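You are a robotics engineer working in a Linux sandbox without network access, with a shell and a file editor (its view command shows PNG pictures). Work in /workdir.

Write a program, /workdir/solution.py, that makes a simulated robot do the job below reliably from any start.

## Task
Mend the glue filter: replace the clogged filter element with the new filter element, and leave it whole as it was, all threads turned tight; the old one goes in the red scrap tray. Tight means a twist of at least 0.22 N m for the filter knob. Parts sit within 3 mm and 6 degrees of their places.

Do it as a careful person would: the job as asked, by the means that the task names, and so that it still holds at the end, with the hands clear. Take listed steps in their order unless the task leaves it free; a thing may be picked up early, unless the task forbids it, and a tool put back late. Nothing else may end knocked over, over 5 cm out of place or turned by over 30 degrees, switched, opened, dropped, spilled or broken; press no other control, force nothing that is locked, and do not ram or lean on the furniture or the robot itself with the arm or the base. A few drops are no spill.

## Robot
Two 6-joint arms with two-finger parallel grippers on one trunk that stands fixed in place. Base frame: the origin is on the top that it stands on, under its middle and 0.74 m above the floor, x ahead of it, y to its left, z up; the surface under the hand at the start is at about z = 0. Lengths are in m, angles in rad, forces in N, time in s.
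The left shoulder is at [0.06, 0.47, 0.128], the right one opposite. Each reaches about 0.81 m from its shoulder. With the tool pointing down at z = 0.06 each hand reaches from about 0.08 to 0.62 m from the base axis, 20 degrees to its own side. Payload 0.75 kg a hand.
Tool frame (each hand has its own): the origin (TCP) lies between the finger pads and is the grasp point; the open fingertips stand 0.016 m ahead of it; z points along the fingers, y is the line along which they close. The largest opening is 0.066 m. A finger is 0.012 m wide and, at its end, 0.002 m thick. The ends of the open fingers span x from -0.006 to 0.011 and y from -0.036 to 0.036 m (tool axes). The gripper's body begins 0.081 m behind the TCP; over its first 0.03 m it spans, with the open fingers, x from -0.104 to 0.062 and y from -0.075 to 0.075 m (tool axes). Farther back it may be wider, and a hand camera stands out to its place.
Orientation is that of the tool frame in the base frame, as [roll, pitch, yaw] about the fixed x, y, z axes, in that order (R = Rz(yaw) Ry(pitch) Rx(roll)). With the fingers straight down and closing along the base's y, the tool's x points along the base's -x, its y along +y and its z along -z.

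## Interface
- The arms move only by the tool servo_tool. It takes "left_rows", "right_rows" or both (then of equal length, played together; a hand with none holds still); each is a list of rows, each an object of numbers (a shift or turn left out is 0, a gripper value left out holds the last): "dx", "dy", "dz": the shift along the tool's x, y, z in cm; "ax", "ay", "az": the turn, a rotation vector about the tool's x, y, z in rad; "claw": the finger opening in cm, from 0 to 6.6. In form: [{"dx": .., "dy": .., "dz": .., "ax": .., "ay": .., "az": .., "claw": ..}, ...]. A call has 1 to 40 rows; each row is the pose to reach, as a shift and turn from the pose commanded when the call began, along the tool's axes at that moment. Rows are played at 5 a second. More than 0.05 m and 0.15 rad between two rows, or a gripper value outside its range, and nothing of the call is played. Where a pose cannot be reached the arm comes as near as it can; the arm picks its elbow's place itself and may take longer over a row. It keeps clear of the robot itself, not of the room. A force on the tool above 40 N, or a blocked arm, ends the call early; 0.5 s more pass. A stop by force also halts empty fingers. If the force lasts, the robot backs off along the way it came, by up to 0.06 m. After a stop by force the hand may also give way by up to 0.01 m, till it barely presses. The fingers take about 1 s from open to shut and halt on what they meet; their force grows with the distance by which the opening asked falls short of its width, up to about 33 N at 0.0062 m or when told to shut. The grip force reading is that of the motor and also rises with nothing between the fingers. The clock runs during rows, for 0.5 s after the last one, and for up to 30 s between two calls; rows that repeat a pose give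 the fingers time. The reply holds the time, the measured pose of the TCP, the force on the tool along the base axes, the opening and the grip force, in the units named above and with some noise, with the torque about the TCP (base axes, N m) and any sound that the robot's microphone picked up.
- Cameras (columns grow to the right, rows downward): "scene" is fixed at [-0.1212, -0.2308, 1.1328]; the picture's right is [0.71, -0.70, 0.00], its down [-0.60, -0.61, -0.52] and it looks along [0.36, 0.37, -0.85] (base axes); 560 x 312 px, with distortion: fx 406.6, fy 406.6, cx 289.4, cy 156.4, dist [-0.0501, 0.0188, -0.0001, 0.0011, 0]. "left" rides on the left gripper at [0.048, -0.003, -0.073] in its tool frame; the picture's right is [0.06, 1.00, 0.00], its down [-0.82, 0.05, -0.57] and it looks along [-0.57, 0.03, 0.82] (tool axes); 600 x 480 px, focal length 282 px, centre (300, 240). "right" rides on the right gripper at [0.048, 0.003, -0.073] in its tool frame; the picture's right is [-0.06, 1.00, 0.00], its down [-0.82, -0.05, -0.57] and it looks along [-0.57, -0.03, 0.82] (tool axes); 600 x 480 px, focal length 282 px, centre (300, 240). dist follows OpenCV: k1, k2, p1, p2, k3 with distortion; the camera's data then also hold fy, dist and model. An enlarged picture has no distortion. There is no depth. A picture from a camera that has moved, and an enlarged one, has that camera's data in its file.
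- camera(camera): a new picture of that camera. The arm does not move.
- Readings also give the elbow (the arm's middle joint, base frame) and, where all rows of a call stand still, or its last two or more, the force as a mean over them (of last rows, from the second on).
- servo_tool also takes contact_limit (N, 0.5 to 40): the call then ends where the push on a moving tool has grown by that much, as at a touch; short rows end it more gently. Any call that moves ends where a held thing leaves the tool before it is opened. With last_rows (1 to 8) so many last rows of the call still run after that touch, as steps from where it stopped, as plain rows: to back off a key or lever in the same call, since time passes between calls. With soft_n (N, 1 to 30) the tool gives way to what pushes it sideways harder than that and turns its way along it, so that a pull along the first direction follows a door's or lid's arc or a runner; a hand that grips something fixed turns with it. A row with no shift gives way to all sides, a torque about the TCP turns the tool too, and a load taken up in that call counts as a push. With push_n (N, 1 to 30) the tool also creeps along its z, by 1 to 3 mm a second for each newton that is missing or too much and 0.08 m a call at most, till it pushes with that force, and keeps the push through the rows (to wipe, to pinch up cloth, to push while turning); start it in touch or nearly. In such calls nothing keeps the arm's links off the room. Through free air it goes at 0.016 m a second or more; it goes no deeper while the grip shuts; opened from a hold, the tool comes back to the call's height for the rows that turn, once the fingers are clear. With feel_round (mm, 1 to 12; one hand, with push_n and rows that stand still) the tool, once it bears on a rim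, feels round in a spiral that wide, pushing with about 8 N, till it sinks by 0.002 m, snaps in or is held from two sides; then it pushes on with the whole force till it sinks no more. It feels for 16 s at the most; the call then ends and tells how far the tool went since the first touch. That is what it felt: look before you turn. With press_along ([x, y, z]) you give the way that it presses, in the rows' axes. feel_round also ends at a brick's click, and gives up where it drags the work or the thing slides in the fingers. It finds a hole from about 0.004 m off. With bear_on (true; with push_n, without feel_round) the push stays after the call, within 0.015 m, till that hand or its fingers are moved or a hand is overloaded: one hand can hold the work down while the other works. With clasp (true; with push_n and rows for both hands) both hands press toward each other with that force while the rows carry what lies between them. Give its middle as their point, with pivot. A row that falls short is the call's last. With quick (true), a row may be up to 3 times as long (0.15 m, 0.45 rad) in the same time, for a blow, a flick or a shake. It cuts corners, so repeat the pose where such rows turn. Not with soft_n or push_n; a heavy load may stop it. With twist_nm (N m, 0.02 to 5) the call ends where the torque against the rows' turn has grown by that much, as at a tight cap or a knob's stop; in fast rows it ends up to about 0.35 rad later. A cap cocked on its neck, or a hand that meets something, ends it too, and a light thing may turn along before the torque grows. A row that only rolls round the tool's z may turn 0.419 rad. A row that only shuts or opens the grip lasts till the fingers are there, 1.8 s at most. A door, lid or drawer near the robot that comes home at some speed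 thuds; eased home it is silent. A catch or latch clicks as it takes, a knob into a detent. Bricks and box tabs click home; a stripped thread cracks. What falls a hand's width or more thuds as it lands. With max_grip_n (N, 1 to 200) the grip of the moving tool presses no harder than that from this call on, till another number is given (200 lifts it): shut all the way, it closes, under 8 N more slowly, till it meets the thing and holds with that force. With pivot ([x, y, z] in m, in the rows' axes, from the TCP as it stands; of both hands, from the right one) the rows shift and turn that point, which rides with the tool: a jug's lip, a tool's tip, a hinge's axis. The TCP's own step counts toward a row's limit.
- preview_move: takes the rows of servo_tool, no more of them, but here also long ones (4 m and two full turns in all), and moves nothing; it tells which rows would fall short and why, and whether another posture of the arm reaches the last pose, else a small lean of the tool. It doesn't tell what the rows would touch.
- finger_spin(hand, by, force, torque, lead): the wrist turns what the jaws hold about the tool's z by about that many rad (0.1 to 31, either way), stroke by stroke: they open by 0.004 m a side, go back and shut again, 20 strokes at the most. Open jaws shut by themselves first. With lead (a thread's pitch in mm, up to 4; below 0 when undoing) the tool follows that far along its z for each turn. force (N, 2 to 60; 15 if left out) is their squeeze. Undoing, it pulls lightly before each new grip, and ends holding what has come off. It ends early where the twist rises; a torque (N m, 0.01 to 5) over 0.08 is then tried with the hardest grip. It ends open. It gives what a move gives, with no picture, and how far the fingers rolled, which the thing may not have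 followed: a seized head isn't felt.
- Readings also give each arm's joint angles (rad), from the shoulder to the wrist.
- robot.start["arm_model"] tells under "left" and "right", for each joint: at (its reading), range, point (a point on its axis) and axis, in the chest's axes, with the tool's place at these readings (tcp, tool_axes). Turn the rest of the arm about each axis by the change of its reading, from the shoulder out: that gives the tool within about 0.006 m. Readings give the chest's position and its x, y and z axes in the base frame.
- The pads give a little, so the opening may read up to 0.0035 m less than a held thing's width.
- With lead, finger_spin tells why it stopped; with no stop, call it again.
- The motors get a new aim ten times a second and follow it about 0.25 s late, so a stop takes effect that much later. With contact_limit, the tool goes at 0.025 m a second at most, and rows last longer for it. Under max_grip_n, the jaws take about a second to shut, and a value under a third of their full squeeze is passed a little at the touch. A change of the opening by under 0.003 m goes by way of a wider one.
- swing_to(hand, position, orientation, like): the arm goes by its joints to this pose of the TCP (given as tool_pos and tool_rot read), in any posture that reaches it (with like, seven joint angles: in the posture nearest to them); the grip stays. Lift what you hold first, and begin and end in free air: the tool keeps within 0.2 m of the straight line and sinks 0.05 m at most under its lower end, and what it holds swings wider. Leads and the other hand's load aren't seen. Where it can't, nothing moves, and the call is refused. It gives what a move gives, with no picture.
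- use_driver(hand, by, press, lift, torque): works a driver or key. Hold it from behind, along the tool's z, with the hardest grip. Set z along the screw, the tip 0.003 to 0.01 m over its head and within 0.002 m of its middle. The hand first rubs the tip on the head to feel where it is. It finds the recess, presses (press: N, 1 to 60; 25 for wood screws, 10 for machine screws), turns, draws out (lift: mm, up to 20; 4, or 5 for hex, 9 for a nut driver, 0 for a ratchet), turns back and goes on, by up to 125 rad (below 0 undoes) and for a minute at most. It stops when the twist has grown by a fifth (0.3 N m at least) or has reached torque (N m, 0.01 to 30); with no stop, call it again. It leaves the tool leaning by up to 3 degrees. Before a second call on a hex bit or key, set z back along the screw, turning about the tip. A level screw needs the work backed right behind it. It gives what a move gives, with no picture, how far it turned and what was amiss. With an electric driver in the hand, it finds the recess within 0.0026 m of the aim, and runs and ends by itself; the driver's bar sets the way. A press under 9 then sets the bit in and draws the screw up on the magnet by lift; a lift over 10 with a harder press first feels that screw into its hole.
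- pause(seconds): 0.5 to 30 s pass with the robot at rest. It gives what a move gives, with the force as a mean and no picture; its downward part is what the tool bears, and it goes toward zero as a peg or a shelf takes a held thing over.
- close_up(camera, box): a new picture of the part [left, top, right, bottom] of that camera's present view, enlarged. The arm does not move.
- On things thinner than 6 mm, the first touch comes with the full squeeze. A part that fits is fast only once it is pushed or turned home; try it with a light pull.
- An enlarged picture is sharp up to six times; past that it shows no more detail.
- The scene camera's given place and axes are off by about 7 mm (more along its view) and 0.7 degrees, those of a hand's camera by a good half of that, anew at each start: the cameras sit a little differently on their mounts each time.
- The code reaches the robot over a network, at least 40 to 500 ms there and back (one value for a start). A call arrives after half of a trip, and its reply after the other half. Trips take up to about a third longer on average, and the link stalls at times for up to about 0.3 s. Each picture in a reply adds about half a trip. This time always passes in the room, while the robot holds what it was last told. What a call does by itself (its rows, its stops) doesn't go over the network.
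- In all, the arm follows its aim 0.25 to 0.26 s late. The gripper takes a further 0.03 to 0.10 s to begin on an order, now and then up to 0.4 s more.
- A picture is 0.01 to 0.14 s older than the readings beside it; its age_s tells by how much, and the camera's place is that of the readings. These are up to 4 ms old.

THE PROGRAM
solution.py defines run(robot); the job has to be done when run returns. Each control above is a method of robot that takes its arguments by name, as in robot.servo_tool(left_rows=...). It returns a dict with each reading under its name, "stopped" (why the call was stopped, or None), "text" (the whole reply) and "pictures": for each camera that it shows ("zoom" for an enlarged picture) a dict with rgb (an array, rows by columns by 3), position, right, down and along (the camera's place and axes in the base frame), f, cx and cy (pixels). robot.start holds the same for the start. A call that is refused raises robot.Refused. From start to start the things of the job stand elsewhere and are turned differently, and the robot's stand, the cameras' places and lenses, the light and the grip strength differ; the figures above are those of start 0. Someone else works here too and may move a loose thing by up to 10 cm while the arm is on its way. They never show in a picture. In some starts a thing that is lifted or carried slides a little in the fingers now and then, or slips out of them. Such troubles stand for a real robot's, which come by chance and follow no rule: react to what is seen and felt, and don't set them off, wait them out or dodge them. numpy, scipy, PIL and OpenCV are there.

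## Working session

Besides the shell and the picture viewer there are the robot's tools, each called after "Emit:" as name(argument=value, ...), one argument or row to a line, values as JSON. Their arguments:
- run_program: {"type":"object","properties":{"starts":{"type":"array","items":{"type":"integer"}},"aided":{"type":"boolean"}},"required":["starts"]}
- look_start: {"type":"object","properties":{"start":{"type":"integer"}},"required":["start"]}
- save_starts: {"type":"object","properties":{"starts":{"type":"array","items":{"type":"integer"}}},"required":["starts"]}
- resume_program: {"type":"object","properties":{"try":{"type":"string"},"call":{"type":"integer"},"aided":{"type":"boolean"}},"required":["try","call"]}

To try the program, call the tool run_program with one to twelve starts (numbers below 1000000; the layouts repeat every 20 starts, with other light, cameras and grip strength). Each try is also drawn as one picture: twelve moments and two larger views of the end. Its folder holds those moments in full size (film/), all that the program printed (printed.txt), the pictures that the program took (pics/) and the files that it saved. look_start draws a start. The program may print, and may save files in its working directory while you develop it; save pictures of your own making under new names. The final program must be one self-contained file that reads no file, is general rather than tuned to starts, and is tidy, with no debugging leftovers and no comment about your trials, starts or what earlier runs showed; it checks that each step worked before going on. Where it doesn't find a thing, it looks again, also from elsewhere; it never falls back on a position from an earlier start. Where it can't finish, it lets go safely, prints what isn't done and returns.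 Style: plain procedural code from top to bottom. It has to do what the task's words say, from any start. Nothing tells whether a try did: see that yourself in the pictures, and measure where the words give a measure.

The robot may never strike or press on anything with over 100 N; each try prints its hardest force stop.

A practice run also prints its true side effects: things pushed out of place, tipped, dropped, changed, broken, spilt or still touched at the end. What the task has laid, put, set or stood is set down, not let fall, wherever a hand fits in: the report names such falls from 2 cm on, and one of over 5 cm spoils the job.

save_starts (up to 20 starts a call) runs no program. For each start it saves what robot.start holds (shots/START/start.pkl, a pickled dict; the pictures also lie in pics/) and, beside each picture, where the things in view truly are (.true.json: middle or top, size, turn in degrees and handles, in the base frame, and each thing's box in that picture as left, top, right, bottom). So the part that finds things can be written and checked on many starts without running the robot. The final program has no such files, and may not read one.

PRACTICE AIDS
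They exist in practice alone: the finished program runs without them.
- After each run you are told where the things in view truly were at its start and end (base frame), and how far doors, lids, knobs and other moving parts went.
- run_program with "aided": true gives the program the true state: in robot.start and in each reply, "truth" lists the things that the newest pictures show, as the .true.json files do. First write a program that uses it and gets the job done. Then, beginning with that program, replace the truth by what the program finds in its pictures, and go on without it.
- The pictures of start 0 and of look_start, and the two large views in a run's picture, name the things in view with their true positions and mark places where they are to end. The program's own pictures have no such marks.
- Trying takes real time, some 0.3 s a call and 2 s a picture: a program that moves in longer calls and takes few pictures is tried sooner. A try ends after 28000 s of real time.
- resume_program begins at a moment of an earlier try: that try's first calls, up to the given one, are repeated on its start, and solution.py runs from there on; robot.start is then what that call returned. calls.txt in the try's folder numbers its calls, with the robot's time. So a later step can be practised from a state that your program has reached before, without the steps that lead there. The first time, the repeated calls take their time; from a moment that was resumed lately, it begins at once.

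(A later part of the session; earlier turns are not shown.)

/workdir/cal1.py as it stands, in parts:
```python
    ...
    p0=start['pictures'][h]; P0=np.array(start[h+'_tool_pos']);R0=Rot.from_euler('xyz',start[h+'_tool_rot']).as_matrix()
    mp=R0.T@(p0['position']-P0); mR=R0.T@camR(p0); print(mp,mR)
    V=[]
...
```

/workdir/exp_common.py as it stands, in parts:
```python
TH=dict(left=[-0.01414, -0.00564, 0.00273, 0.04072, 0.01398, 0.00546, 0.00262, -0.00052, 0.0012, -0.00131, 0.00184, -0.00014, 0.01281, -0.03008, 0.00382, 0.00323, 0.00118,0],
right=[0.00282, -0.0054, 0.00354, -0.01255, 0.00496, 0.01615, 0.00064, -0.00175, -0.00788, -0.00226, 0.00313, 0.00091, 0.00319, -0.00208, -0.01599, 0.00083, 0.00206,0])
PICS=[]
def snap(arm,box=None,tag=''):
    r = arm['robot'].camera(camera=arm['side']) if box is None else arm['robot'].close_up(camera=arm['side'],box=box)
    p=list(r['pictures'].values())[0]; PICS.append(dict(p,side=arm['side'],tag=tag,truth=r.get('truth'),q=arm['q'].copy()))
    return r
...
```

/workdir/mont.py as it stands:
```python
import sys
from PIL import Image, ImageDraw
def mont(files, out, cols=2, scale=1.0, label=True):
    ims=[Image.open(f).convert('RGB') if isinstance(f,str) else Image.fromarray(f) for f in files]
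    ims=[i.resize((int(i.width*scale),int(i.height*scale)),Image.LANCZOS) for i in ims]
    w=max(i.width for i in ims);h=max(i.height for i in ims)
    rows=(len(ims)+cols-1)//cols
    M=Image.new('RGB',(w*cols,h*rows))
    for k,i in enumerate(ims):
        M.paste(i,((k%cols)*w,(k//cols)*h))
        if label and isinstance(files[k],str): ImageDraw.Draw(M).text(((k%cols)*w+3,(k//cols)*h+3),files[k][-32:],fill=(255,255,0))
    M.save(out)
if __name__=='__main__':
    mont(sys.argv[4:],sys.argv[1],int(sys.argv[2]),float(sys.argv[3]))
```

```bash
cd /workdir && cp src/10_arm.py old_arm.py && cat > src/10_arm.py <<'E'

# ---------------------------------------------------------------- arm model

JOINTS = [0, 1, 3, 4, 5, 6]
UP = np.array([0.0, 0.0, 1.0])
# Calibration: offsets of five joints, sag of three, shift and turn of the hand camera, the filter's x, y and yaw.
OFFSETS, SAG, SHIFT, TURN, SITE, YAW = slice(0, 5), slice(5, 8), slice(8, 11), slice(11, 14), slice(14, 16), 16
CAL_SPREAD = np.array([0.02] * 2 + [0.04] * 3 + [0.02] * 3 + [0.005] * 3 + [0.008] * 3 + [0.02] * 2 + [1.0])
JOINT_SCATTER = np.array([0.001, 0.002, 0.002, 0.002, 0.0025, 0.002])
RUN_UP = np.array([0.003, 0.007, 0.010, 0.012, 0.013, 0.012])


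def turn(vector):
    return cv2.Rodrigues(np.asarray(vector, float))[0]


def turn_of(matrix):
    return Rotation.from_matrix(matrix).as_rotvec()


def squared(matrix):
    u, _, vt = np.linalg.svd(np.array(matrix, float))
    return u @ vt


def unit(vector):
    return vector / np.maximum(np.linalg.norm(vector, axis=-1, keepdims=True), 1e-12)


def apart(a, b):
    """Distance as seen from above."""
    return float(np.hypot(a[0] - b[0], a[1] - b[1]))


def angle_between(a, b):
    return float(np.arccos(np.clip(a @ b, -1.0, 1.0)))


def pointing_down(heading, lean=0.0):
    """Tool axes for fingers down and a camera that looks toward heading; lean tips the fingers that way."""
    return turn(UP * heading) @ np.diag([-1.0, 1.0, -1.0]) @ turn([0.0, -lean, 0.0])


def bearing(arm, place):
    return float(np.arctan2(place[1] - arm["base"][1], place[0] - arm["base"][0]))


def level(heading):
    return np.array([np.cos(heading), np.sin(heading), 0.0])


def forward(arm, q):
    """Tool place, tool axes and Jacobian at joint angles q."""
    rot, shift, axes, points = np.eye(3), np.zeros(3), [], []
    for axis, point, angle in zip(arm["axes"], arm["points"], q - arm["zero"]):
        axes.append(rot @ axis)
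        points.append(rot @ point + shift)
        rot = rot @ turn(axis * angle)
        shift = points[-1] - rot @ point
    place = rot @ arm["tcp"] + shift
    jac = np.vstack([np.cross(axes, place - np.array(points)).T, np.array(axes).T])
    return place, rot @ arm["tool"], jac


def true_forward(arm, q):
    """Where the tool really is when the joints read q."""
    lever = -forward(arm, q)[2][2]
    q = q + np.r_[0.0, arm["cal"][OFFSETS]]
    q[[1, 2, 4]] += arm["cal"][SAG] * (lever[[1, 2, 4]] - [0.45, 0.3, 0.0])
    return forward(arm, q)


def inverse(arm, place, axes, q, model=true_forward):
    """Joint angles near q for a tool pose, and how far they miss it."""
    for _ in range(30):
        p, r, jac = model(arm, q)
        miss = np.r_[place - p, turn_of(axes @ r.T)]
        if np.linalg.norm(miss) < 2e-5:
            break
        step = np.linalg.solve(jac.T @ jac + 1e-5 * np.eye(6), jac.T @ miss)
        q = np.clip(q + step * min(1.0, 0.4 / max(np.abs(step).max(), 1e-9)), *arm["range"].T)
    return q, float(np.linalg.norm(miss))


def reaches(arm, place, axes):
    """Whether the arm gets to this pose with its elbow still well bent."""
    guess = np.array([-bearing(arm, place), 0.2, 1.3, 0.0, 1.6, 0.0])
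    q, miss = inverse(arm, place, axes, guess)
    return miss < 1e-3 and q[2] > 0.4


def tool_pose(arm):
    return true_forward(arm, arm["q"])[:2]


def picture_axes(picture):
    return squared(np.array([picture["right"], picture["down"], picture["along"]]).T)


def make_arm(robot, side):
    start = robot.start
    model, chest = start["arm_model"][side], np.array(start["chest position"])
    arm = {"robot": robot, "side": side, "zero": np.array(model["at"])[JOINTS],
           "points": np.array(model["point"])[JOINTS] + chest, "axes": unit(np.array(model["axis"])[JOINTS]),
           "range": np.array(model["range"])[JOINTS] + [0.05, -0.05], "tcp": np.array(model["tcp"]) + chest,
           "tool": squared(np.array(model["tool_axes"]).T), "cal": np.zeros(len(CAL_SPREAD)), "held": None,
           "friction": np.zeros((6, 2)), "doubt": np.tile(np.diag([0.003, 0.0015]) ** 2, (6, 1, 1))}
    arm["base"] = arm["points"][1]
    read(arm, start)
    place, axes, _ = forward(arm, arm["q"])
    picture = start["pictures"][side]
    arm["mount"] = axes.T @ (picture["position"] - place), axes.T @ picture_axes(picture)
    arm["white"] = table_colour(picture["rgb"])
    return arm


def read(arm, reply):
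    side = arm["side"]
    axes = Rotation.from_euler("xyz", reply[side + "_tool_rot"]).as_matrix()
    angles = np.array(reply[side + "_joint angles"])[JOINTS]
    arm["q"] = inverse(arm, np.array(reply[side + "_tool_pos"]), axes, angles, forward)[0]
    arm["opening"] = reply[side + "_gripper_width"]
    arm["reply"] = reply


# ---------------------------------------------------------------- moving

def friction_band(arm, q):
    """Middle and half width of the band in which a joint's aim may lie without moving the joint."""
    lever = -forward(arm, q)[2][2]
    middle = np.array([0.0, 0.005 - 0.05 * lever[1], -0.031 * lever[2], 0.0, 0.001, 0.0])
    half = np.array([0.0030, 0.005 + 0.03 * abs(lever[1]), 0.024 * abs(lever[2]), 0.0035, 0.005, 0.0045])
    return middle + arm["friction"][:, 0], half + arm["friction"][:, 1]


def learn_friction(arm, aim, ways):
    """A joint that has just run had its aim on the band's edge: a Kalman step on middle and width."""
    middle, half = friction_band(arm, arm["q"])
    surprise = aim - arm["q"] - middle - ways * half
    for j in np.flatnonzero(ways):
        doubt, row = arm["doubt"][j] + np.diag([0.0005, 0.0002]) ** 2, np.array([1.0, ways[j]])
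        gain = doubt @ row / (row @ doubt @ row + JOINT_SCATTER[j] ** 2)
        arm["friction"][j] += gain * np.clip(surprise[j], -0.008, 0.008)
        arm["doubt"][j] = doubt - np.outer(gain, row @ doubt)


def fix_aim(arm):
    """Give the arm an aim that is known outright, where it stands; rows only ever count from the last aim."""
    arm["aim"], arm["lost"] = arm["q"] + friction_band(arm, arm["q"])[0], False
    place, axes, _ = forward(arm, arm["aim"])
    read(arm, arm["robot"].swing_to(hand=arm["side"], position=place.tolist(),
                                    orientation=Rotation.from_matrix(axes).as_euler("xyz").tolist()))


def play(arm, aims, claws=(), **options):
    """Play joint aims as rows, with the openings in claws (by row); False if the call was stopped."""
    place, axes, _ = forward(arm, arm["aim"])
    rows = []
    for aim in aims:
        p, r, _ = forward(arm, aim)
        values = np.r_[100 * axes.T @ (p - place), turn_of(axes.T @ r)]
        rows.append(dict(zip(("dx", "dy", "dz", "ax", "ay", "az"), values.tolist())))
    for index, opening in claws:
        rows[index]["claw"] = 100 * opening
    reply = arm["robot"].servo_tool(**{arm["side"] + "_rows": rows}, **options)
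    read(arm, reply)
    arm["aim"] = aims[-1]
    if reply["stopped"]:
        arm["aim"], arm["lost"] = arm["q"] + friction_band(arm, arm["q"])[0], True
    trace(arm, "play")
    return not reply["stopped"]


def follow(arm, path, claw=None, free=True):
    """Run the joints along a path of wanted readings. Each aim is led by its joint's friction, and eased back
    to the middle of the band at the end, so that the joint doesn't creep on."""
    path = list(path) + [path[-1]] * 3
    last, ways, run, aims = arm["q"], np.zeros(6), np.zeros(6), []
    for q in path:
        going = np.abs(q - last) > 0.0007
        now = np.where(going, np.sign(q - last), ways)
        run = np.where(now == ways, run, 0.0) + going * np.abs(q - last)
        ways, last = now, np.where(going, q, last)
        middle, half = friction_band(arm, q)
        aims.append(q + middle + ways * half)
    aims.append(path[-1] + middle)
    for first in range(0, len(aims), 40):
        if not play(arm, aims[first:first + 40], [] if claw is None or first else [(0, claw)]):
            return False
    trace(arm, "follow", ways=ways * (run > 0.004), goal=path[-1], edge=aims[-2], free=free)
    if free and not arm["lost"]:
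        learn_friction(arm, aims[-2], ways * (run > 0.004))
    return True


def between(start, end, step):
    """Poses along the straight way from one pose to another, the last included."""
    swing = turn_of(end[1] @ start[1].T)
    count = int(max(np.linalg.norm(end[0] - start[0]) / step, np.linalg.norm(swing) / 0.1)) + 1
    return [(start[0] + share * (end[0] - start[0]), turn(share * swing) @ start[1])
            for share in np.arange(1, count + 1) / count]


def joint_path(arm, poses):
    path = [arm["q"]]
    for place, axes in poses:
        path.append(inverse(arm, place, axes, path[-1])[0])
    return path[1:]


def move(arm, place, axes=None, step=0.02, **options):
    start = tool_pose(arm)
    return follow(arm, joint_path(arm, between(start, (place, start[1] if axes is None else axes), step)), **options)


def settle(arm, place, axes, near=0.0005, rise=0.001, tries=8):
    """Bring the tool to a pose with as few joints as will do; they stick and slip, so it can take a few goes."""
    weight = np.array([1 / near, 1 / near, 1 / rise, 50.0, 50.0, 50.0])
    for left in range(tries, -1, -1):
        p, r, jac = true_forward(arm, arm["q"])
        miss = weight * np.r_[place - p, turn_of(axes @ r.T)]
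        if max(np.hypot(*miss[:2]), abs(miss[2]), np.linalg.norm(miss[3:])) < 1.0:
            return True
        if not left:
            return False
        choices = []
        for chosen in map(np.array, itertools.product((False, True), repeat=6)):
            if chosen.any():
                a, step = weight[:, None] * jac[:, chosen], np.zeros(6)
                step[chosen] = np.linalg.lstsq(a, miss, rcond=None)[0]
                cost = np.sum((a @ step[chosen] - miss) ** 2) + 0.4 * np.sum((a * JOINT_SCATTER[chosen]) ** 2)
                choices.append((cost, step))
        step = min(choices, key=lambda choice: choice[0])[1]
        goal = arm["q"] + step
        run_up = np.sign(step) * np.maximum(np.abs(step), RUN_UP)
        follow(arm, [goal - share * run_up for share in (1.0, 1.0, 0.5, 0.0)])


def jaws(arm, opening, force=None):
    play(arm, [arm["aim"]], [(0, opening)], **({} if force is None else {"max_grip_n": force}))
E
cat > src/05_parts.py <<'E'

# ---------------------------------------------------------------- what the things are like

# shape: cylinders (radius, from, to, colour) above the part's foot; hole: radius of the hole in its top;
# seat: height of its foot in the whole filter; pinch: height of the fingertips above its foot; squeeze in N.
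PARTS = {
    "knob": {"shape": [(0.0100, 0.0, 0.009, None), (0.0174, 0.009, 0.023, "dark")], "hole": 0.0042,
             "seat": 0.143, "pinch": 0.012, "width": 0.034, "squeeze": 20},
    "washer": {"shape": [(0.0120, 0.0, 0.005, "red")], "hole": 0.0048,
               "seat": 0.139, "pinch": 0.0016, "width": 0.024, "squeeze": 15},
    "housing": {"shape": [(0.0270, 0.0, 0.0945, "blue"), (0.0080, 0.0945, 0.104, "blue")], "hole": 0.005,
                "seat": 0.035, "pinch": 0.069, "width": 0.054, "squeeze": 25},
    "disc": {"shape": [(0.0180, 0.0, 0.003, "dark"), (0.0100, 0.003, 0.014, "dark")], "hole": 0.0048,
             "seat": 0.111, "pinch": 0.006, "width": 0.020, "squeeze": 15},
    "gasket": {"shape": [(0.0170, 0.0, 0.008, "green")], "hole": 0.005,
               "seat": 0.103, "pinch": 0.0038, "width": 0.034, "squeeze": 12},
    "old element": {"shape": [(0.0170, 0.0, 0.060, "brown")], "hole": 0.0093,
                    "seat": 0.043, "pinch": 0.042, "width": 0.033, "squeeze": 12},
    "new element": {"shape": [(0.0170, 0.0, 0.004, "blue"), (0.0162, 0.004, 0.056, None),
                              (0.0170, 0.056, 0.060, "blue")], "hole": 0.0093,
                    "seat": 0.043, "pinch": 0.042, "width": 0.033, "squeeze": 12},
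}
ROD_TOP, ROD_RADIUS, PITCH = 0.157, 0.004, 0.00125
SCREWS = np.array([(x, y, 0.0065) for x in (-0.065, 0.065) for y in (-0.035, 0.035)])
TRAY_FLOOR, TRAY_RIM = 0.004, 0.035
FINGERTIP = np.array([0.0028, 0.0, 0.0158])
WIDEST = 0.066
E
cat > src/20_vision.py <<'E'


# ---------------------------------------------------------------- pictures

def table_colour(rgb):
    pixels = rgb[::4, ::4].reshape(-1, 3).astype(float)
    pixels = pixels[np.ptp(pixels, axis=1) < 0.3 * pixels.max(axis=1)]
    return np.median(pixels[pixels.sum(axis=1) >= np.percentile(pixels.sum(axis=1), 60)], axis=0)


def view_of(picture, white):
    """A picture without distortion, in which the bare table is white, with its camera."""
    rgb = np.ascontiguousarray(picture["rgb"])
    f, centre = picture["f"], np.array([picture["cx"], picture["cy"]]) - 0.5
    if "dist" in picture:
        lens = np.array([[f, 0, centre[0]], [0, picture.get("fy", f), centre[1]], [0, 0, 1]])
        rgb = cv2.undistort(rgb, lens, np.array(picture["dist"], float), None, np.where(np.eye(3) * lens > 1, f, lens))
    return {"image": (rgb / white).astype(np.float32), "f": f, "centre": centre, "tints": {},
            "eye": np.array(picture["position"]), "axes": picture_axes(picture)}


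def place_camera(arm, view):
    """Put a hand's view where the calibration says that it was taken."""
    place, axes, _ = true_forward(arm, view["q"])
    view["tool"] = place, axes
    view["eye"] = place + axes @ (arm["mount"][0] + arm["cal"][SHIFT])
    view["axes"] = axes @ turn(arm["cal"][TURN]) @ arm["mount"][1]
    return view


def box_around(view, points, size):
    """The box of a picture's own proportions that holds these points."""
    pixels = np.clip(project(view, np.array(points)), 0, size)
    low, high = pixels.min(axis=0), pixels.max(axis=0)
    half = size / 2 * np.clip(np.max((high - low) / size), 0.2, 1.0)
    middle = np.clip((low + high) / 2, half, size - half)
    return np.round(np.r_[middle - half, middle + half]).astype(int).tolist()


def hand_view(arm, points=None):
    """A new picture from the hand's camera, enlarged round the points if any are given."""
    robot, side = arm["robot"], arm["side"]
    if points is None:
        picture = robot.camera(camera=side)["pictures"][side]
    else:
        whole = robot.start["pictures"][side]
        now = place_camera(arm, {"q": arm["q"], "f": whole["f"], "centre": np.array([whole["cx"], whole["cy"]])})
        box = box_around(now, points, np.array(whole["rgb"].shape[1::-1]))
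        picture = robot.close_up(camera=side, box=box)["pictures"]["zoom"]
    return hand_view_of(arm, picture)


def hand_view_of(arm, picture):
    view = view_of(picture, arm["white"])
    axes = view["axes"] @ arm["mount"][1].T
    view["q"] = inverse(arm, view["eye"] - axes @ arm["mount"][0], axes, arm["q"], forward)[0]
    view["opening"] = arm["opening"]
    keep(arm, picture, view)
    return place_camera(arm, view)


def scene_view(robot, points=None):
    whole = robot.start["pictures"]["scene"]
    white = table_colour(whole["rgb"])
    if points is None:
        return view_of(robot.camera(camera="scene")["pictures"]["scene"], white)
    box = box_around(view_of(whole, white), points, np.array(whole["rgb"].shape[1::-1]))
    return view_of(robot.close_up(camera="scene", box=box)["pictures"]["zoom"], white)


def project(view, points):
    local = (points - view["eye"]) @ view["axes"]
    return view["centre"] + view["f"] * local[..., :2] / np.maximum(local[..., 2:], 1e-3)


def on_plane(view, pixel, z):
    ray = view["axes"] @ np.r_[(pixel - view["centre"]) / view["f"], 1.0]
    return view["eye"] + ray * (z - view["eye"][2]) / min(ray[2], -0.05)


def scale_at(view, points):
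    """Pixels to the metre."""
    return view["f"] / np.maximum((points - view["eye"]) @ view["axes"][:, 2], 1e-3)


def sample(image, pixels, outside=0.0):
    pixels = np.clip(pixels, -9, 9999).astype(np.float32)
    return cv2.remap(image, pixels[..., 0], pixels[..., 1], cv2.INTER_LINEAR, borderValue=(outside,) * 3)


def ramp(value, low, high):
    return np.clip((value - low) / (high - low), 0.0, 1.0)


def lead(a, b):
    return (a - b) / (a + b + 0.1)


def tint(view, colour):
    """For each pixel, from 0 to 1, how much it looks like that colour."""
    if not view["tints"]:
        r, g, b = cv2.split(cv2.GaussianBlur(view["image"], (0, 0), 0.6))
        most, least = np.maximum.reduce([r, g, b]), np.minimum.reduce([r, g, b])
        grey = ramp(lead(most, least), 0.3, 0.2)
        view["tints"] = {"blue": ramp(lead(b, r), 0.17, 0.33) * ramp(lead(b, g), 0.0, 0.06),
                         "green": ramp(lead(g, np.maximum(r, b)), 0.07, 0.17),
                         "red": ramp(lead(r, g), 0.2, 0.32),
                         "dark": ramp(most, 0.55, 0.4) * grey,
                         "brown": ramp(b, 0.65, 0.5) * ramp(lead(r, b), -0.08, -0.03),
                         "table": ramp(least, 0.55, 0.7) * ramp(lead(most, least), 0.12, 0.07)}
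    return view["tints"][colour]


def unblocked(view):
    """For each pixel, 1 unless a finger fills it."""
    if "open" not in view:
        view["open"] = np.ones(view["image"].shape[:2], np.float32)
        for side in (-1, 1) if "tool" in view else ():
            corners = np.array([(-0.003, -0.0007, 0.0165), (0.009, -0.0007, 0.0165), (-0.034, 0.008, -0.07),
                                (0.022, 0.028, -0.044), (0.024, 0.1, -0.044), (-0.034, 0.2, -0.07)])
            corners[:, 1] = side * (corners[:, 1] + view["opening"] / 2)
            pixels = project(view, view["tool"][0] + corners @ view["tool"][1].T)
            cv2.fillConvexPoly(view["open"], cv2.convexHull(np.round(pixels).astype(np.int32)), 0.0)
    return view["open"]


def from_above(view, image, middle, reach, cell):
    """A square of the level plane through middle, redrawn from above with x down the rows, and its points."""
    steps = np.arange(-round(reach / cell), round(reach / cell) + 1) * cell
    points = middle + np.stack(np.meshgrid(steps, steps, [0.0], indexing="ij"), axis=-1)[:, :, 0]
    return sample(image, project(view, points)), points


# ---------------------------------------------------------------- outlines

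def covered(points, eye, cylinder, behind):
    """Which points a cylinder hides from the eye or, with behind, also backs; all in the cylinder's own axes."""
    radius, low, high, _ = cylinder
    rays = eye - points
    ends = np.sort((np.array([[low + 2e-4], [high - 2e-4]]) - points[:, 2]) / (rays[:, 2] + 1e-9), axis=0)
    first = ends[0] if behind else np.maximum(ends[0], 0.0)
    nearest = -np.sum(points[:, :2] * rays[:, :2], axis=1) / (np.sum(rays[:, :2] ** 2, axis=1) + 1e-12)
    spots = points[:, :2] + np.clip(nearest, first, ends[1])[:, None] * rays[:, :2]
    return (first < ends[1]) & (np.linalg.norm(spots, axis=1) < radius)


def circle(radius, z, way):
    """Edge marks (point, tangent, outward) round a rim, way being the outward direction as (radial, axial)."""
    angles = np.linspace(0, 2 * np.pi, int(np.clip(4000 * radius, 28, 90)), endpoint=False)
    radial = np.stack([np.cos(angles), np.sin(angles), 0 * angles], axis=1)
    return np.stack([radius * radial + z * UP, np.cross(UP, radial), way[0] * radial + way[1] * UP], axis=1)


def outline(view, part, foot, axis, hole=False):
    """Edge marks of a part against what lies behind it, counted from its foot."""
    sideways = unit(np.cross(axis, view["eye"] - foot) + 1e-9)
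    frame = np.array([np.cross(sideways, axis), sideways, axis])
    eye, marks = frame @ (view["eye"] - foot), []
    for cylinder in part["shape"]:
        radius, low, high, colour = cylinder
        if colour is None:
            continue
        own = []
        for z, way in ((low, -1.0), (high, 1.0)):
            rim = circle(radius, z, (1.0, way))
            own.extend(rim[(rim[:, 0, 0] * eye[0] > radius ** 2) != (way * (eye[2] - z) > 0)])
        for side in (-1, 1) if eye[0] > 1.3 * radius else ():
            radial = level(side * np.arccos(radius / eye[0]))
            own.extend((radius * radial + z * UP, UP, radial) for z in np.arange(low + 0.002, high - 0.001, 0.003))
        own = np.array(own).reshape(-1, 3, 3)
        for other in part["shape"]:
            if other is not cylinder:
                own = own[~covered(own[:, 0], eye, other, other[3] == colour)]
        marks.extend(own)
    if hole and eye[2] > height(part):
        marks.extend(circle(part["hole"], height(part), (-1.0, 0.0)))
    marks = np.array(marks).reshape(-1, 3, 3) @ frame
    if "tool" in view and len(marks):
        points = foot + marks[:, 0]
        in_front = np.abs((points - view["tool"][0]) @ view["tool"][1][:, 1]) < view["opening"] / 2 + 0.001
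        seen = sample(unblocked(view), project(view, points)[None], 1.0)[0] > 0.5
        marks = marks[seen | (in_front & (colour_of(part) not in ("dark", "brown")))]
    return marks


def height(part):
    return part["shape"][-1][2]


def radius_of(part):
    return max(cylinder[0] for cylinder in part["shape"])


def colour_of(part):
    return part["shape"][-1][3]


def normals_of(view, marks, origin):
    """The marks' pixels and outward normals in the picture."""
    pixels = project(view, origin + marks[:, 0])
    along, out = (project(view, origin + marks[:, 0] + 1e-4 * marks[:, k]) - pixels for k in (1, 2))
    normals = unit(along[:, ::-1] * [1, -1])
    return pixels, normals * np.where(np.sum(normals * out, axis=1) < 0, -1.0, 1.0)[:, None]


def lattice(reach, step, ways):
    """All shifts up to reach along each of the ways."""
    steps = np.arange(-round(reach / step), round(reach / step) + 1) * step
    return np.array(list(itertools.product(steps, repeat=len(ways)))) @ np.array(ways)


def best_shift(view, marks, origin, colour, shifts, slack):
    """The shift with which the marks best have the colour inside them and not outside, and its score up to 1."""
    if len(marks) < 12:
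        return 0.0, np.zeros(3)
    normals = normals_of(view, marks, origin)[1]
    normals = normals * np.maximum(slack * scale_at(view, origin + marks[:, 0]), 1.0)[:, None]
    pixels = project(view, origin + marks[:, 0] + shifts[:, None])
    inside, outside = sample(tint(view, colour), pixels - normals), sample(tint(view, colour), pixels + normals, 1.0)
    scores = np.mean(inside * (1.0 - outside), axis=1)
    good = scores >= scores.max() - 0.02
    return float(scores.max()), shifts[good].mean(axis=0) if np.ptp(shifts[good], axis=0).max() < 6 * slack \
        else shifts[scores.argmax()]


def find_edges(view, marks, origin, colour, reach):
    """Look up to reach across each mark for the colour's edge: which were found, their pixels, and their normals
    in metres to the pixel."""
    pixels, normals = normals_of(view, marks, origin)
    scales = scale_at(view, origin + marks[:, 0])
    steps = np.linspace(-1.5, 1.5, 49)
    offsets = steps * np.maximum(reach * scales, 2.0)[:, None]
    lines = pixels[:, None] + offsets[..., None] * normals[:, None]
    sideways = normals[:, None, ::-1] * [1, -1]
    profile = sum(sample(view["image"], lines + k * sideways, np.nan) for k in (-1, 0, 1)) / 3
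    profile = cv2.blur(np.nan_to_num(profile), (3, 1))
    jump = np.linalg.norm(profile[:, 4:] - profile[:, :-4], axis=2)
    inside, outside = (sample(tint(view, colour), lines[:, 2:-2] + k * normals[:, None]) for k in (-3, 3))
    merit = jump * inside * (1.3 - outside) * np.exp(-0.5 * steps[2:-2] ** 2)
    rows, peak = np.arange(len(marks)), np.argmax(merit[:, 4:-4], axis=1) + 4
    around = peak[:, None] + np.arange(-4, 5)
    weights = np.maximum(jump[rows[:, None], around] - 0.6 * jump[rows, peak][:, None], 0.0) + 1e-9
    offset = np.sum(weights * offsets[rows[:, None], around + 2], axis=1) / weights.sum(axis=1)
    within = np.all((lines >= 1) & (lines <= np.array(view["image"].shape[1::-1]) - 2), axis=(1, 2))
    found = within & (jump[rows, peak] > 0.05) & (inside[rows, peak] > 0.5)
    return found, (pixels + offset[:, None] * normals)[found], (normals / scales[:, None])[found]


def edge_misses(view, points, pixels, normals, reach):
    """How far, in metres, points lie off their edges, with strays counting less."""
    misses = np.sum((project(view, points) - pixels) * normals, axis=1)
    return misses / (1.0 + (4.0 * misses / reach) ** 2) ** 0.3


def fit(view, part, foot, axis, spread, reaches=(0.003, 0.0015, 0.0008)):
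    """Refine a part's foot and axis on its edges; spread is the doubt sideways, in height and in tilt.
    Also gives the share of its outline that is borne out."""
    spread, state, share = np.array(spread)[[0, 0, 1, 2, 2, 2]], np.zeros(6), 0.0
    arm = height(part) / 2 * axis

    def pose(x):
        return foot + arm + x[:3] - turn(x[3:]) @ arm, turn(x[3:])

    for reach in reaches:
        origin, rot = pose(state)
        marks = outline(view, part, origin, rot @ axis, hole=reach < 0.002)
        if len(marks) < 12:
            return foot, axis, 0.0
        found, pixels, normals = find_edges(view, marks, origin, colour_of(part), reach)
        points = marks[found, 0] @ rot

        def misses(x):
            origin, rot = pose(x)
            return np.r_[edge_misses(view, origin + points @ rot.T, pixels, normals, reach) / 0.0003, x / spread]

        result = least_squares(misses, state, x_scale=spread, max_nfev=15)
        state, share = result.x, np.sum(np.abs(result.fun[:-6]) < 1.1) / len(marks)
    origin, rot = pose(state)
    return origin, rot @ axis, share
E
cat > dbg.py <<'E'


import pickle, time, os
np.set_printoptions(precision=4, suppress=True, linewidth=220)
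TRACE = []; PICS = []
def trace(arm, tag, **kw):
    r = arm["reply"]; s = arm["side"]
    TRACE.append(dict(kw, tag=tag, side=s, q=arm["q"].copy(), aim=arm["aim"].copy(), bias=arm["friction"].copy(), t=r.get("t"), F=r.get(s+"_contact_force"), M=r.get(s+"_moment"), w=arm["opening"], g=r.get(s+"_gripper_force"), stopped=r["stopped"], pose=tool_pose(arm)))
    if tag == "play":
        extra = [l for l in r["text"].split("\n") if l and not l.startswith(("left", "right", "chest", "t:"))]
        if extra or r["stopped"]: print("   !", s, r.get("t"), r["stopped"], extra)
def keep(arm, picture, view):
    PICS.append(dict(picture, side=arm["side"], q=view["q"], opening=arm["opening"], cal=arm["cal"].copy(), t=arm["reply"].get("t"), truth=LAST.get("truth"), held=None if arm["held"] is None else dict(arm["held"])))
LAST = {}
def spy(robot):
    for name in ("camera", "close_up"):
        def wrap(f):
            def g(**k):
                r = f(**k); LAST["truth"] = r.get("truth"); return r
            return g
        setattr(robot, name, wrap(getattr(robot, name)))
NAMES = {"knob": "filter knob", "washer": "fibre washer", "housing": "filter housing", "disc": "end disc", "gasket": "element gasket", "old element": "clogged filter element", "new element": "new filter element"}
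def true_of(name):
    for t in LAST.get("truth") or []:
        if t["name"] == NAMES[name] and "centre" in t: return "TRUE %s foot %s tilt %s" % (t["centre"], t.get("foot_top_z"), t.get("tilt"))
    return ""
def tell(arm, tag=""):
    p, R = tool_pose(arm); r = arm["reply"]; s = arm["side"]
    print(tag, s, "t", r.get("t"), "p", np.round(p*1000, 1), "tilt", np.round(np.degrees(R[:2, 2]), 2), "w %.1f" % (arm["opening"]*1000), "g", r.get(s+"_gripper_force"), "F", r.get(s+"_contact_force"), "M", r.get(s+"_moment"), r["stopped"] or "")
def dump(**kw):
    for p in PICS:
        if isinstance(p["rgb"], np.ndarray) and p["rgb"].ndim == 3: p["rgb"] = cv2.imencode(".png", p["rgb"])[1]
    pickle.dump(dict(kw, trace=TRACE, pics=PICS), open("trace.pkl", "wb"))
E
cat > lib.py <<'E'
import glob
exec("".join(open(f).read() for f in sorted(glob.glob('/workdir/src/*.py')))+open('/workdir/dbg.py').read())
from mont import mont
class Fake:
    def __init__(s,i): s.start=pickle.load(open(f'/workdir/shots/{i}/start.pkl','rb'))
def draw(view,part,foot,axis,im=None,reach=0.0008):
    im=np.clip(view['image']*170,0,255).astype(np.uint8).copy() if im is None else im
    m=outline(view,part,foot,axis,True)
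    if len(m):
        for u in project(view,foot+m[:,0]): cv2.circle(im,tuple(np.round(u*16).astype(int).tolist()),14,(255,255,0),-1,cv2.LINE_AA,4)
        f,px,n=find_edges(view,m,foot,colour_of(part),reach)
        for u in px: cv2.circle(im,tuple(np.round(u*16).astype(int).tolist()),14,(255,0,255),-1,cv2.LINE_AA,4)
    return im
E
cat > t_fit.py <<'E'
from lib import *
exec(open('exp_common.py').read().split('PICS')[0])
F=Fake(0); A={s:make_arm(F,s) for s in ('left','right')}
for s in A:
    th=np.array(TH[s]); A[s]['cal']=np.r_[th[1:6],th[12:15],th[6:12],0,0,0]
P=[p for r in ('008','009','010') for p in pickle.load(open(f'runs/{r}_start0/trace.pkl','rb'))['pics']]
ims=[]
for i,name,w,held in ((6,'knob',.0322,1),(8,'knob',.0485,0),(12,'washer',.0228,1),(14,'washer',.048,0),(20,'housing',.0524,1),(23,'housing',.066,0),(29,'disc',.0191,1),(31,'disc',.04,0),(36,'gasket',.0329,1),(38,'gasket',.052,0),(43,'old element',.0315,1),(16,'new element',.0524,0)):
    a=A['left']; a['q']=P[i]['q']; a['opening']=w; v=hand_view_of(a,P[i]); part=PARTS[name]
    t=[t for t in P[i]['truth'] if t['name']==NAMES[name]][0]
    foot=np.r_[t['centre'][:2],t['foot_top_z'][0]]
    t0=time.time()
    sc,sh=best_shift(v,outline(v,part,foot,UP),foot,colour_of(part),lattice(0.016,0.001,np.eye(3)[:2]),0.0012)
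    f2,ax,share=fit(v,part,foot+sh,UP,(0.005,0.003,0.05))
    print(name,'score %.2f'%sc,sh*1e3,'fit',(f2-foot)*1e3,'tilt',np.degrees(ax[:2]),'share %.2f'%share,'%.2fs'%(time.time()-t0))
    im=draw(v,part,f2,ax); im[unblocked(v)<.5,2]+=40; ims.append(im)
mont(ims,'v/a.png',4,0.8)
E
python3 t_fit.py
```

```text
knob score 0.22 [-8.75 -2.    0.  ] fit [-9.1243 -1.0294  0.7209] tilt [-0.1188 -1.5137] share 0.43 0.15s
knob score 0.82 [-6.  0.  0.] fit [-6.949  -0.851  -0.8256] tilt [ 1.3432 -0.9115] share 0.84 0.11s
washer score 1.00 [-9.5 -3.   0. ] fit [-9.823  -3.8757 -1.7393] tilt [-0.1517 -0.6808] share 0.96 0.06s
washer score 0.96 [-7.5 -2.   0. ] fit [-7.3405 -2.7849 -1.6081] tilt [-3.8385  0.7308] share 0.97 0.06s
housing score 0.39 [-10.   -4.5   0. ] fit [-9.9635 -3.8896  0.5807] tilt [ 0.3083 -0.0173] share 0.51 0.08s
housing score 0.49 [-7.5 -5.   0. ] fit [-7.1078 -7.82    0.5671] tilt [-0.4525  2.5164] share 0.50 0.09s
disc score 0.79 [-9.5 -3.   0. ] fit [-9.3756 -3.4674 -1.1795] tilt [ 0.6831 -0.6892] share 0.99 0.07s
disc score 1.00 [-7.  0.  0.] fit [-6.9165 -0.472  -1.7187] tilt [ 0.0719 -1.7547] share 1.00 0.08s
gasket score 0.92 [-10.   -2.5   0. ] fit [-9.8069 -2.9933 -0.659 ] tilt [ 0.3983 -0.7732] share 0.90 0.07s
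gasket score 0.98 [-6. -1.  0.] fit [-5.8389 -1.3127 -1.5751] tilt [-0.9044  2.5995] share 1.00 0.07s
old element score 0.62 [-9.6667 -2.6667  0.    ] fit [-9.6341 -2.6987 -3.3707] tilt [ 0.4338 -2.5171] share 0.70 0.09s
new element score 0.69 [-9. -4.  0.] fit [-8.6607 -3.9224 -0.5996] tilt [-0.637   0.0808] share 0.70 0.08s
```

View /workdir/v/a.png

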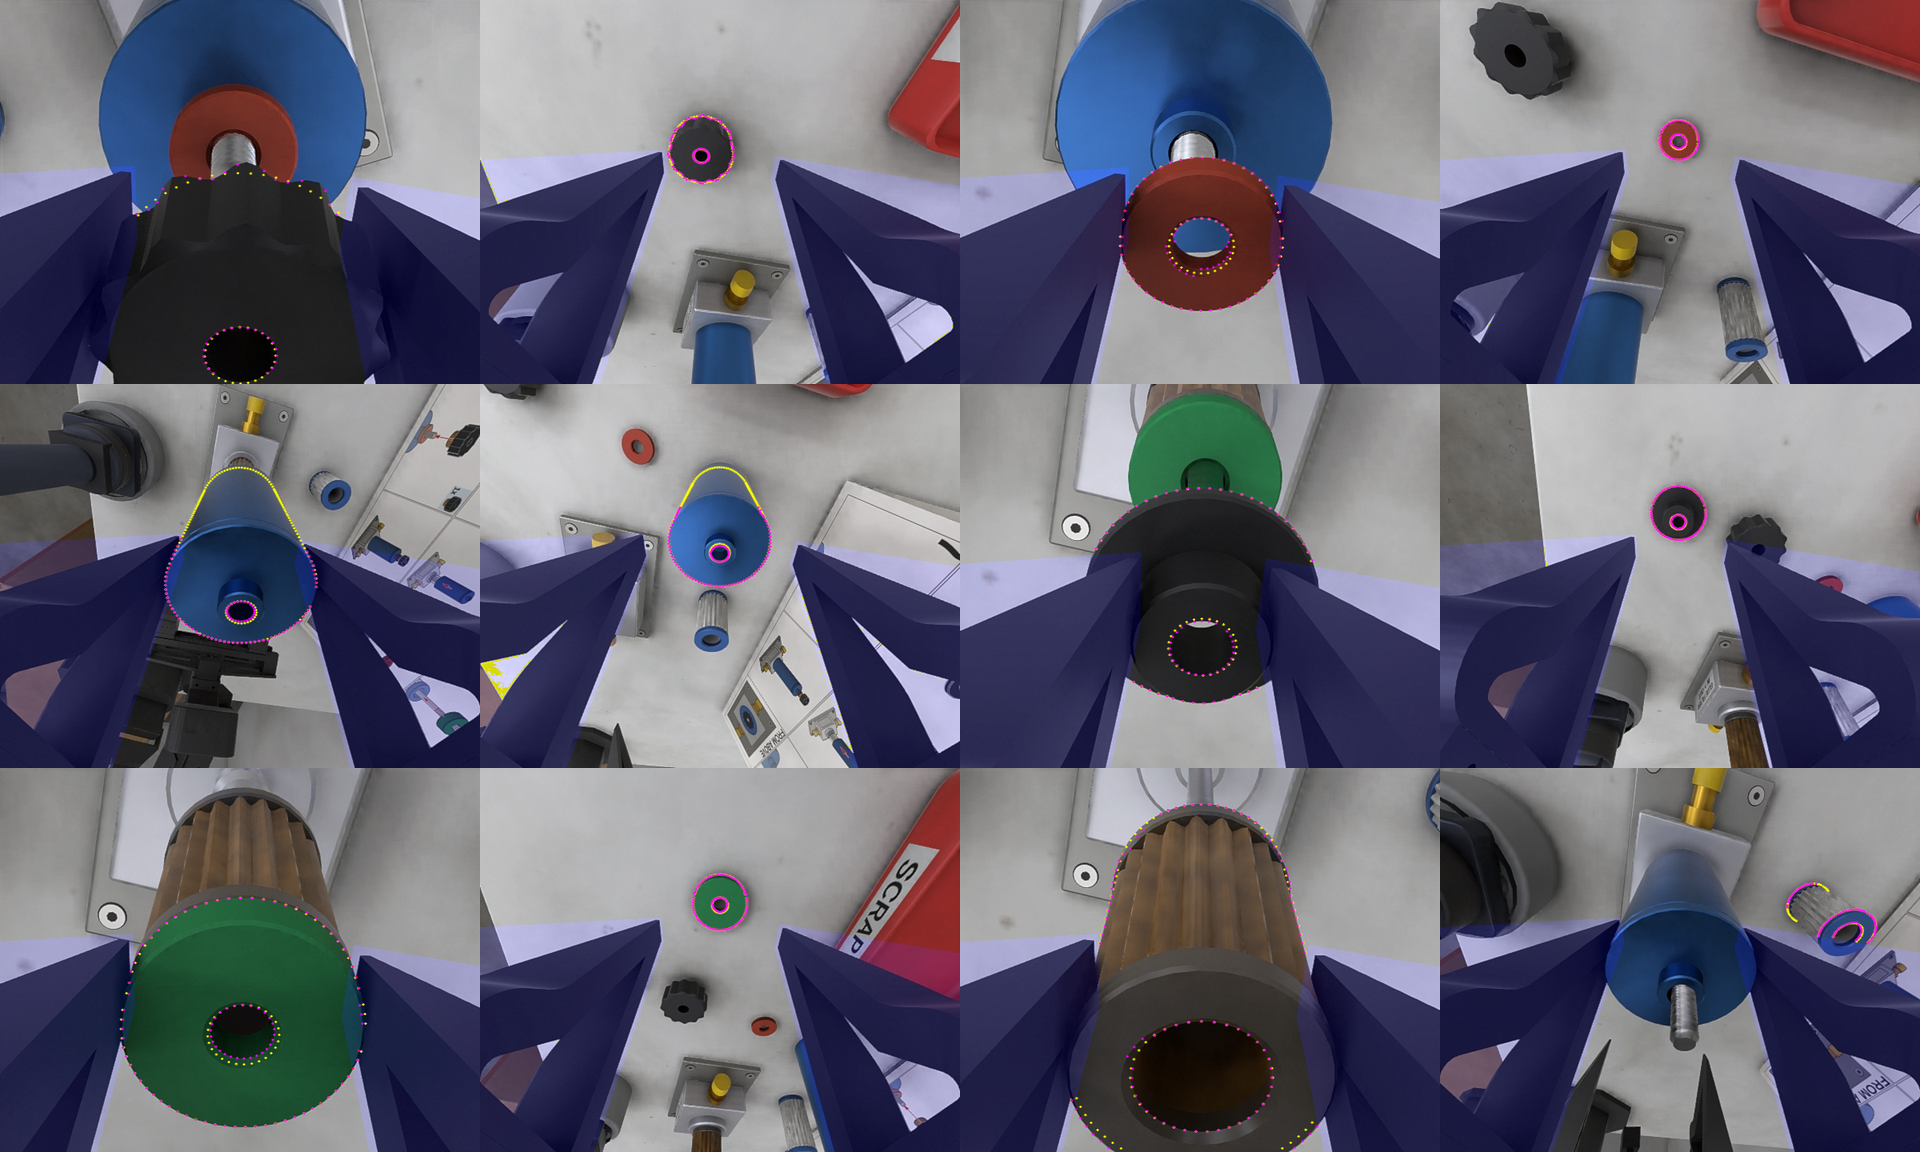

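```bash
cd /workdir && python3 - <<'E'
s=open('src/20_vision.py').read()
s=s.replace('''"blue": ramp(lead(b, r), 0.17, 0.33) * ramp(lead(b, g), 0.0, 0.06),''','''"blue": ramp(lead(b, r) - 0.16 * ramp(b, 0.75, 0.45), 0.05, 0.11) * ramp(lead(b, g), 0.0, 0.04),''')
open('src/20_vision.py','w').write(s)
E
cat > t_tint.py <<'E'
from lib import *
def paint(v):
    o=np.zeros(v['image'].shape,np.float32)
    for c,col in (('table',(200,200,200)),('blue',(0,80,255)),('green',(0,255,0)),('red',(255,0,0)),('dark',(110,0,130))): o+=tint(v,c)[...,None]*col
    return np.clip(o,0,255).astype(np.uint8)
def show(v): return np.clip(v['image']*190,0,255).astype(np.uint8)
if __name__=='__main__':
    ims=[]
    for i in (3,5,9,11,13,15):
        p=Fake(i).start['pictures']['scene']; w=table_colour(p['rgb']); v=view_of(p,w); ims+=[show(v),paint(v)]; print(w,[table_colour(Fake(i).start['pictures'][s]['rgb']) for s in ('left','right')])
    mont(ims,'v/a.png',4,0.85)
    P=[p for r in ('008','009','010') for p in pickle.load(open(f'runs/{r}_start0/trace.pkl','rb'))['pics']]
    w=table_colour(Fake(0).start['pictures']['left']['rgb']); ims=[]
    for i in (6,16,20,23,29,31): v=view_of(P[i],w); ims+=[show(v),paint(v)]
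    mont(ims,'v/b.png',4,0.6)
E
python3 t_tint.py
```

```text
[202. 191. 172.] [array([187., 185., 169.]), array([200., 195., 176.])]
[186. 172. 156.] [array([132., 121., 107.]), array([232., 224., 206.])]
[153. 158. 151.] [array([140., 131., 116.]), array([132., 127., 115.])]
[159. 164. 166.] [array([169., 164., 156.]), array([191., 183., 178.])]
[153. 148. 133.] [array([160., 146., 127.]), array([155., 147., 127.])]
[125. 117. 112.] [array([213., 199., 186.]), array([156., 152., 147.])]
```

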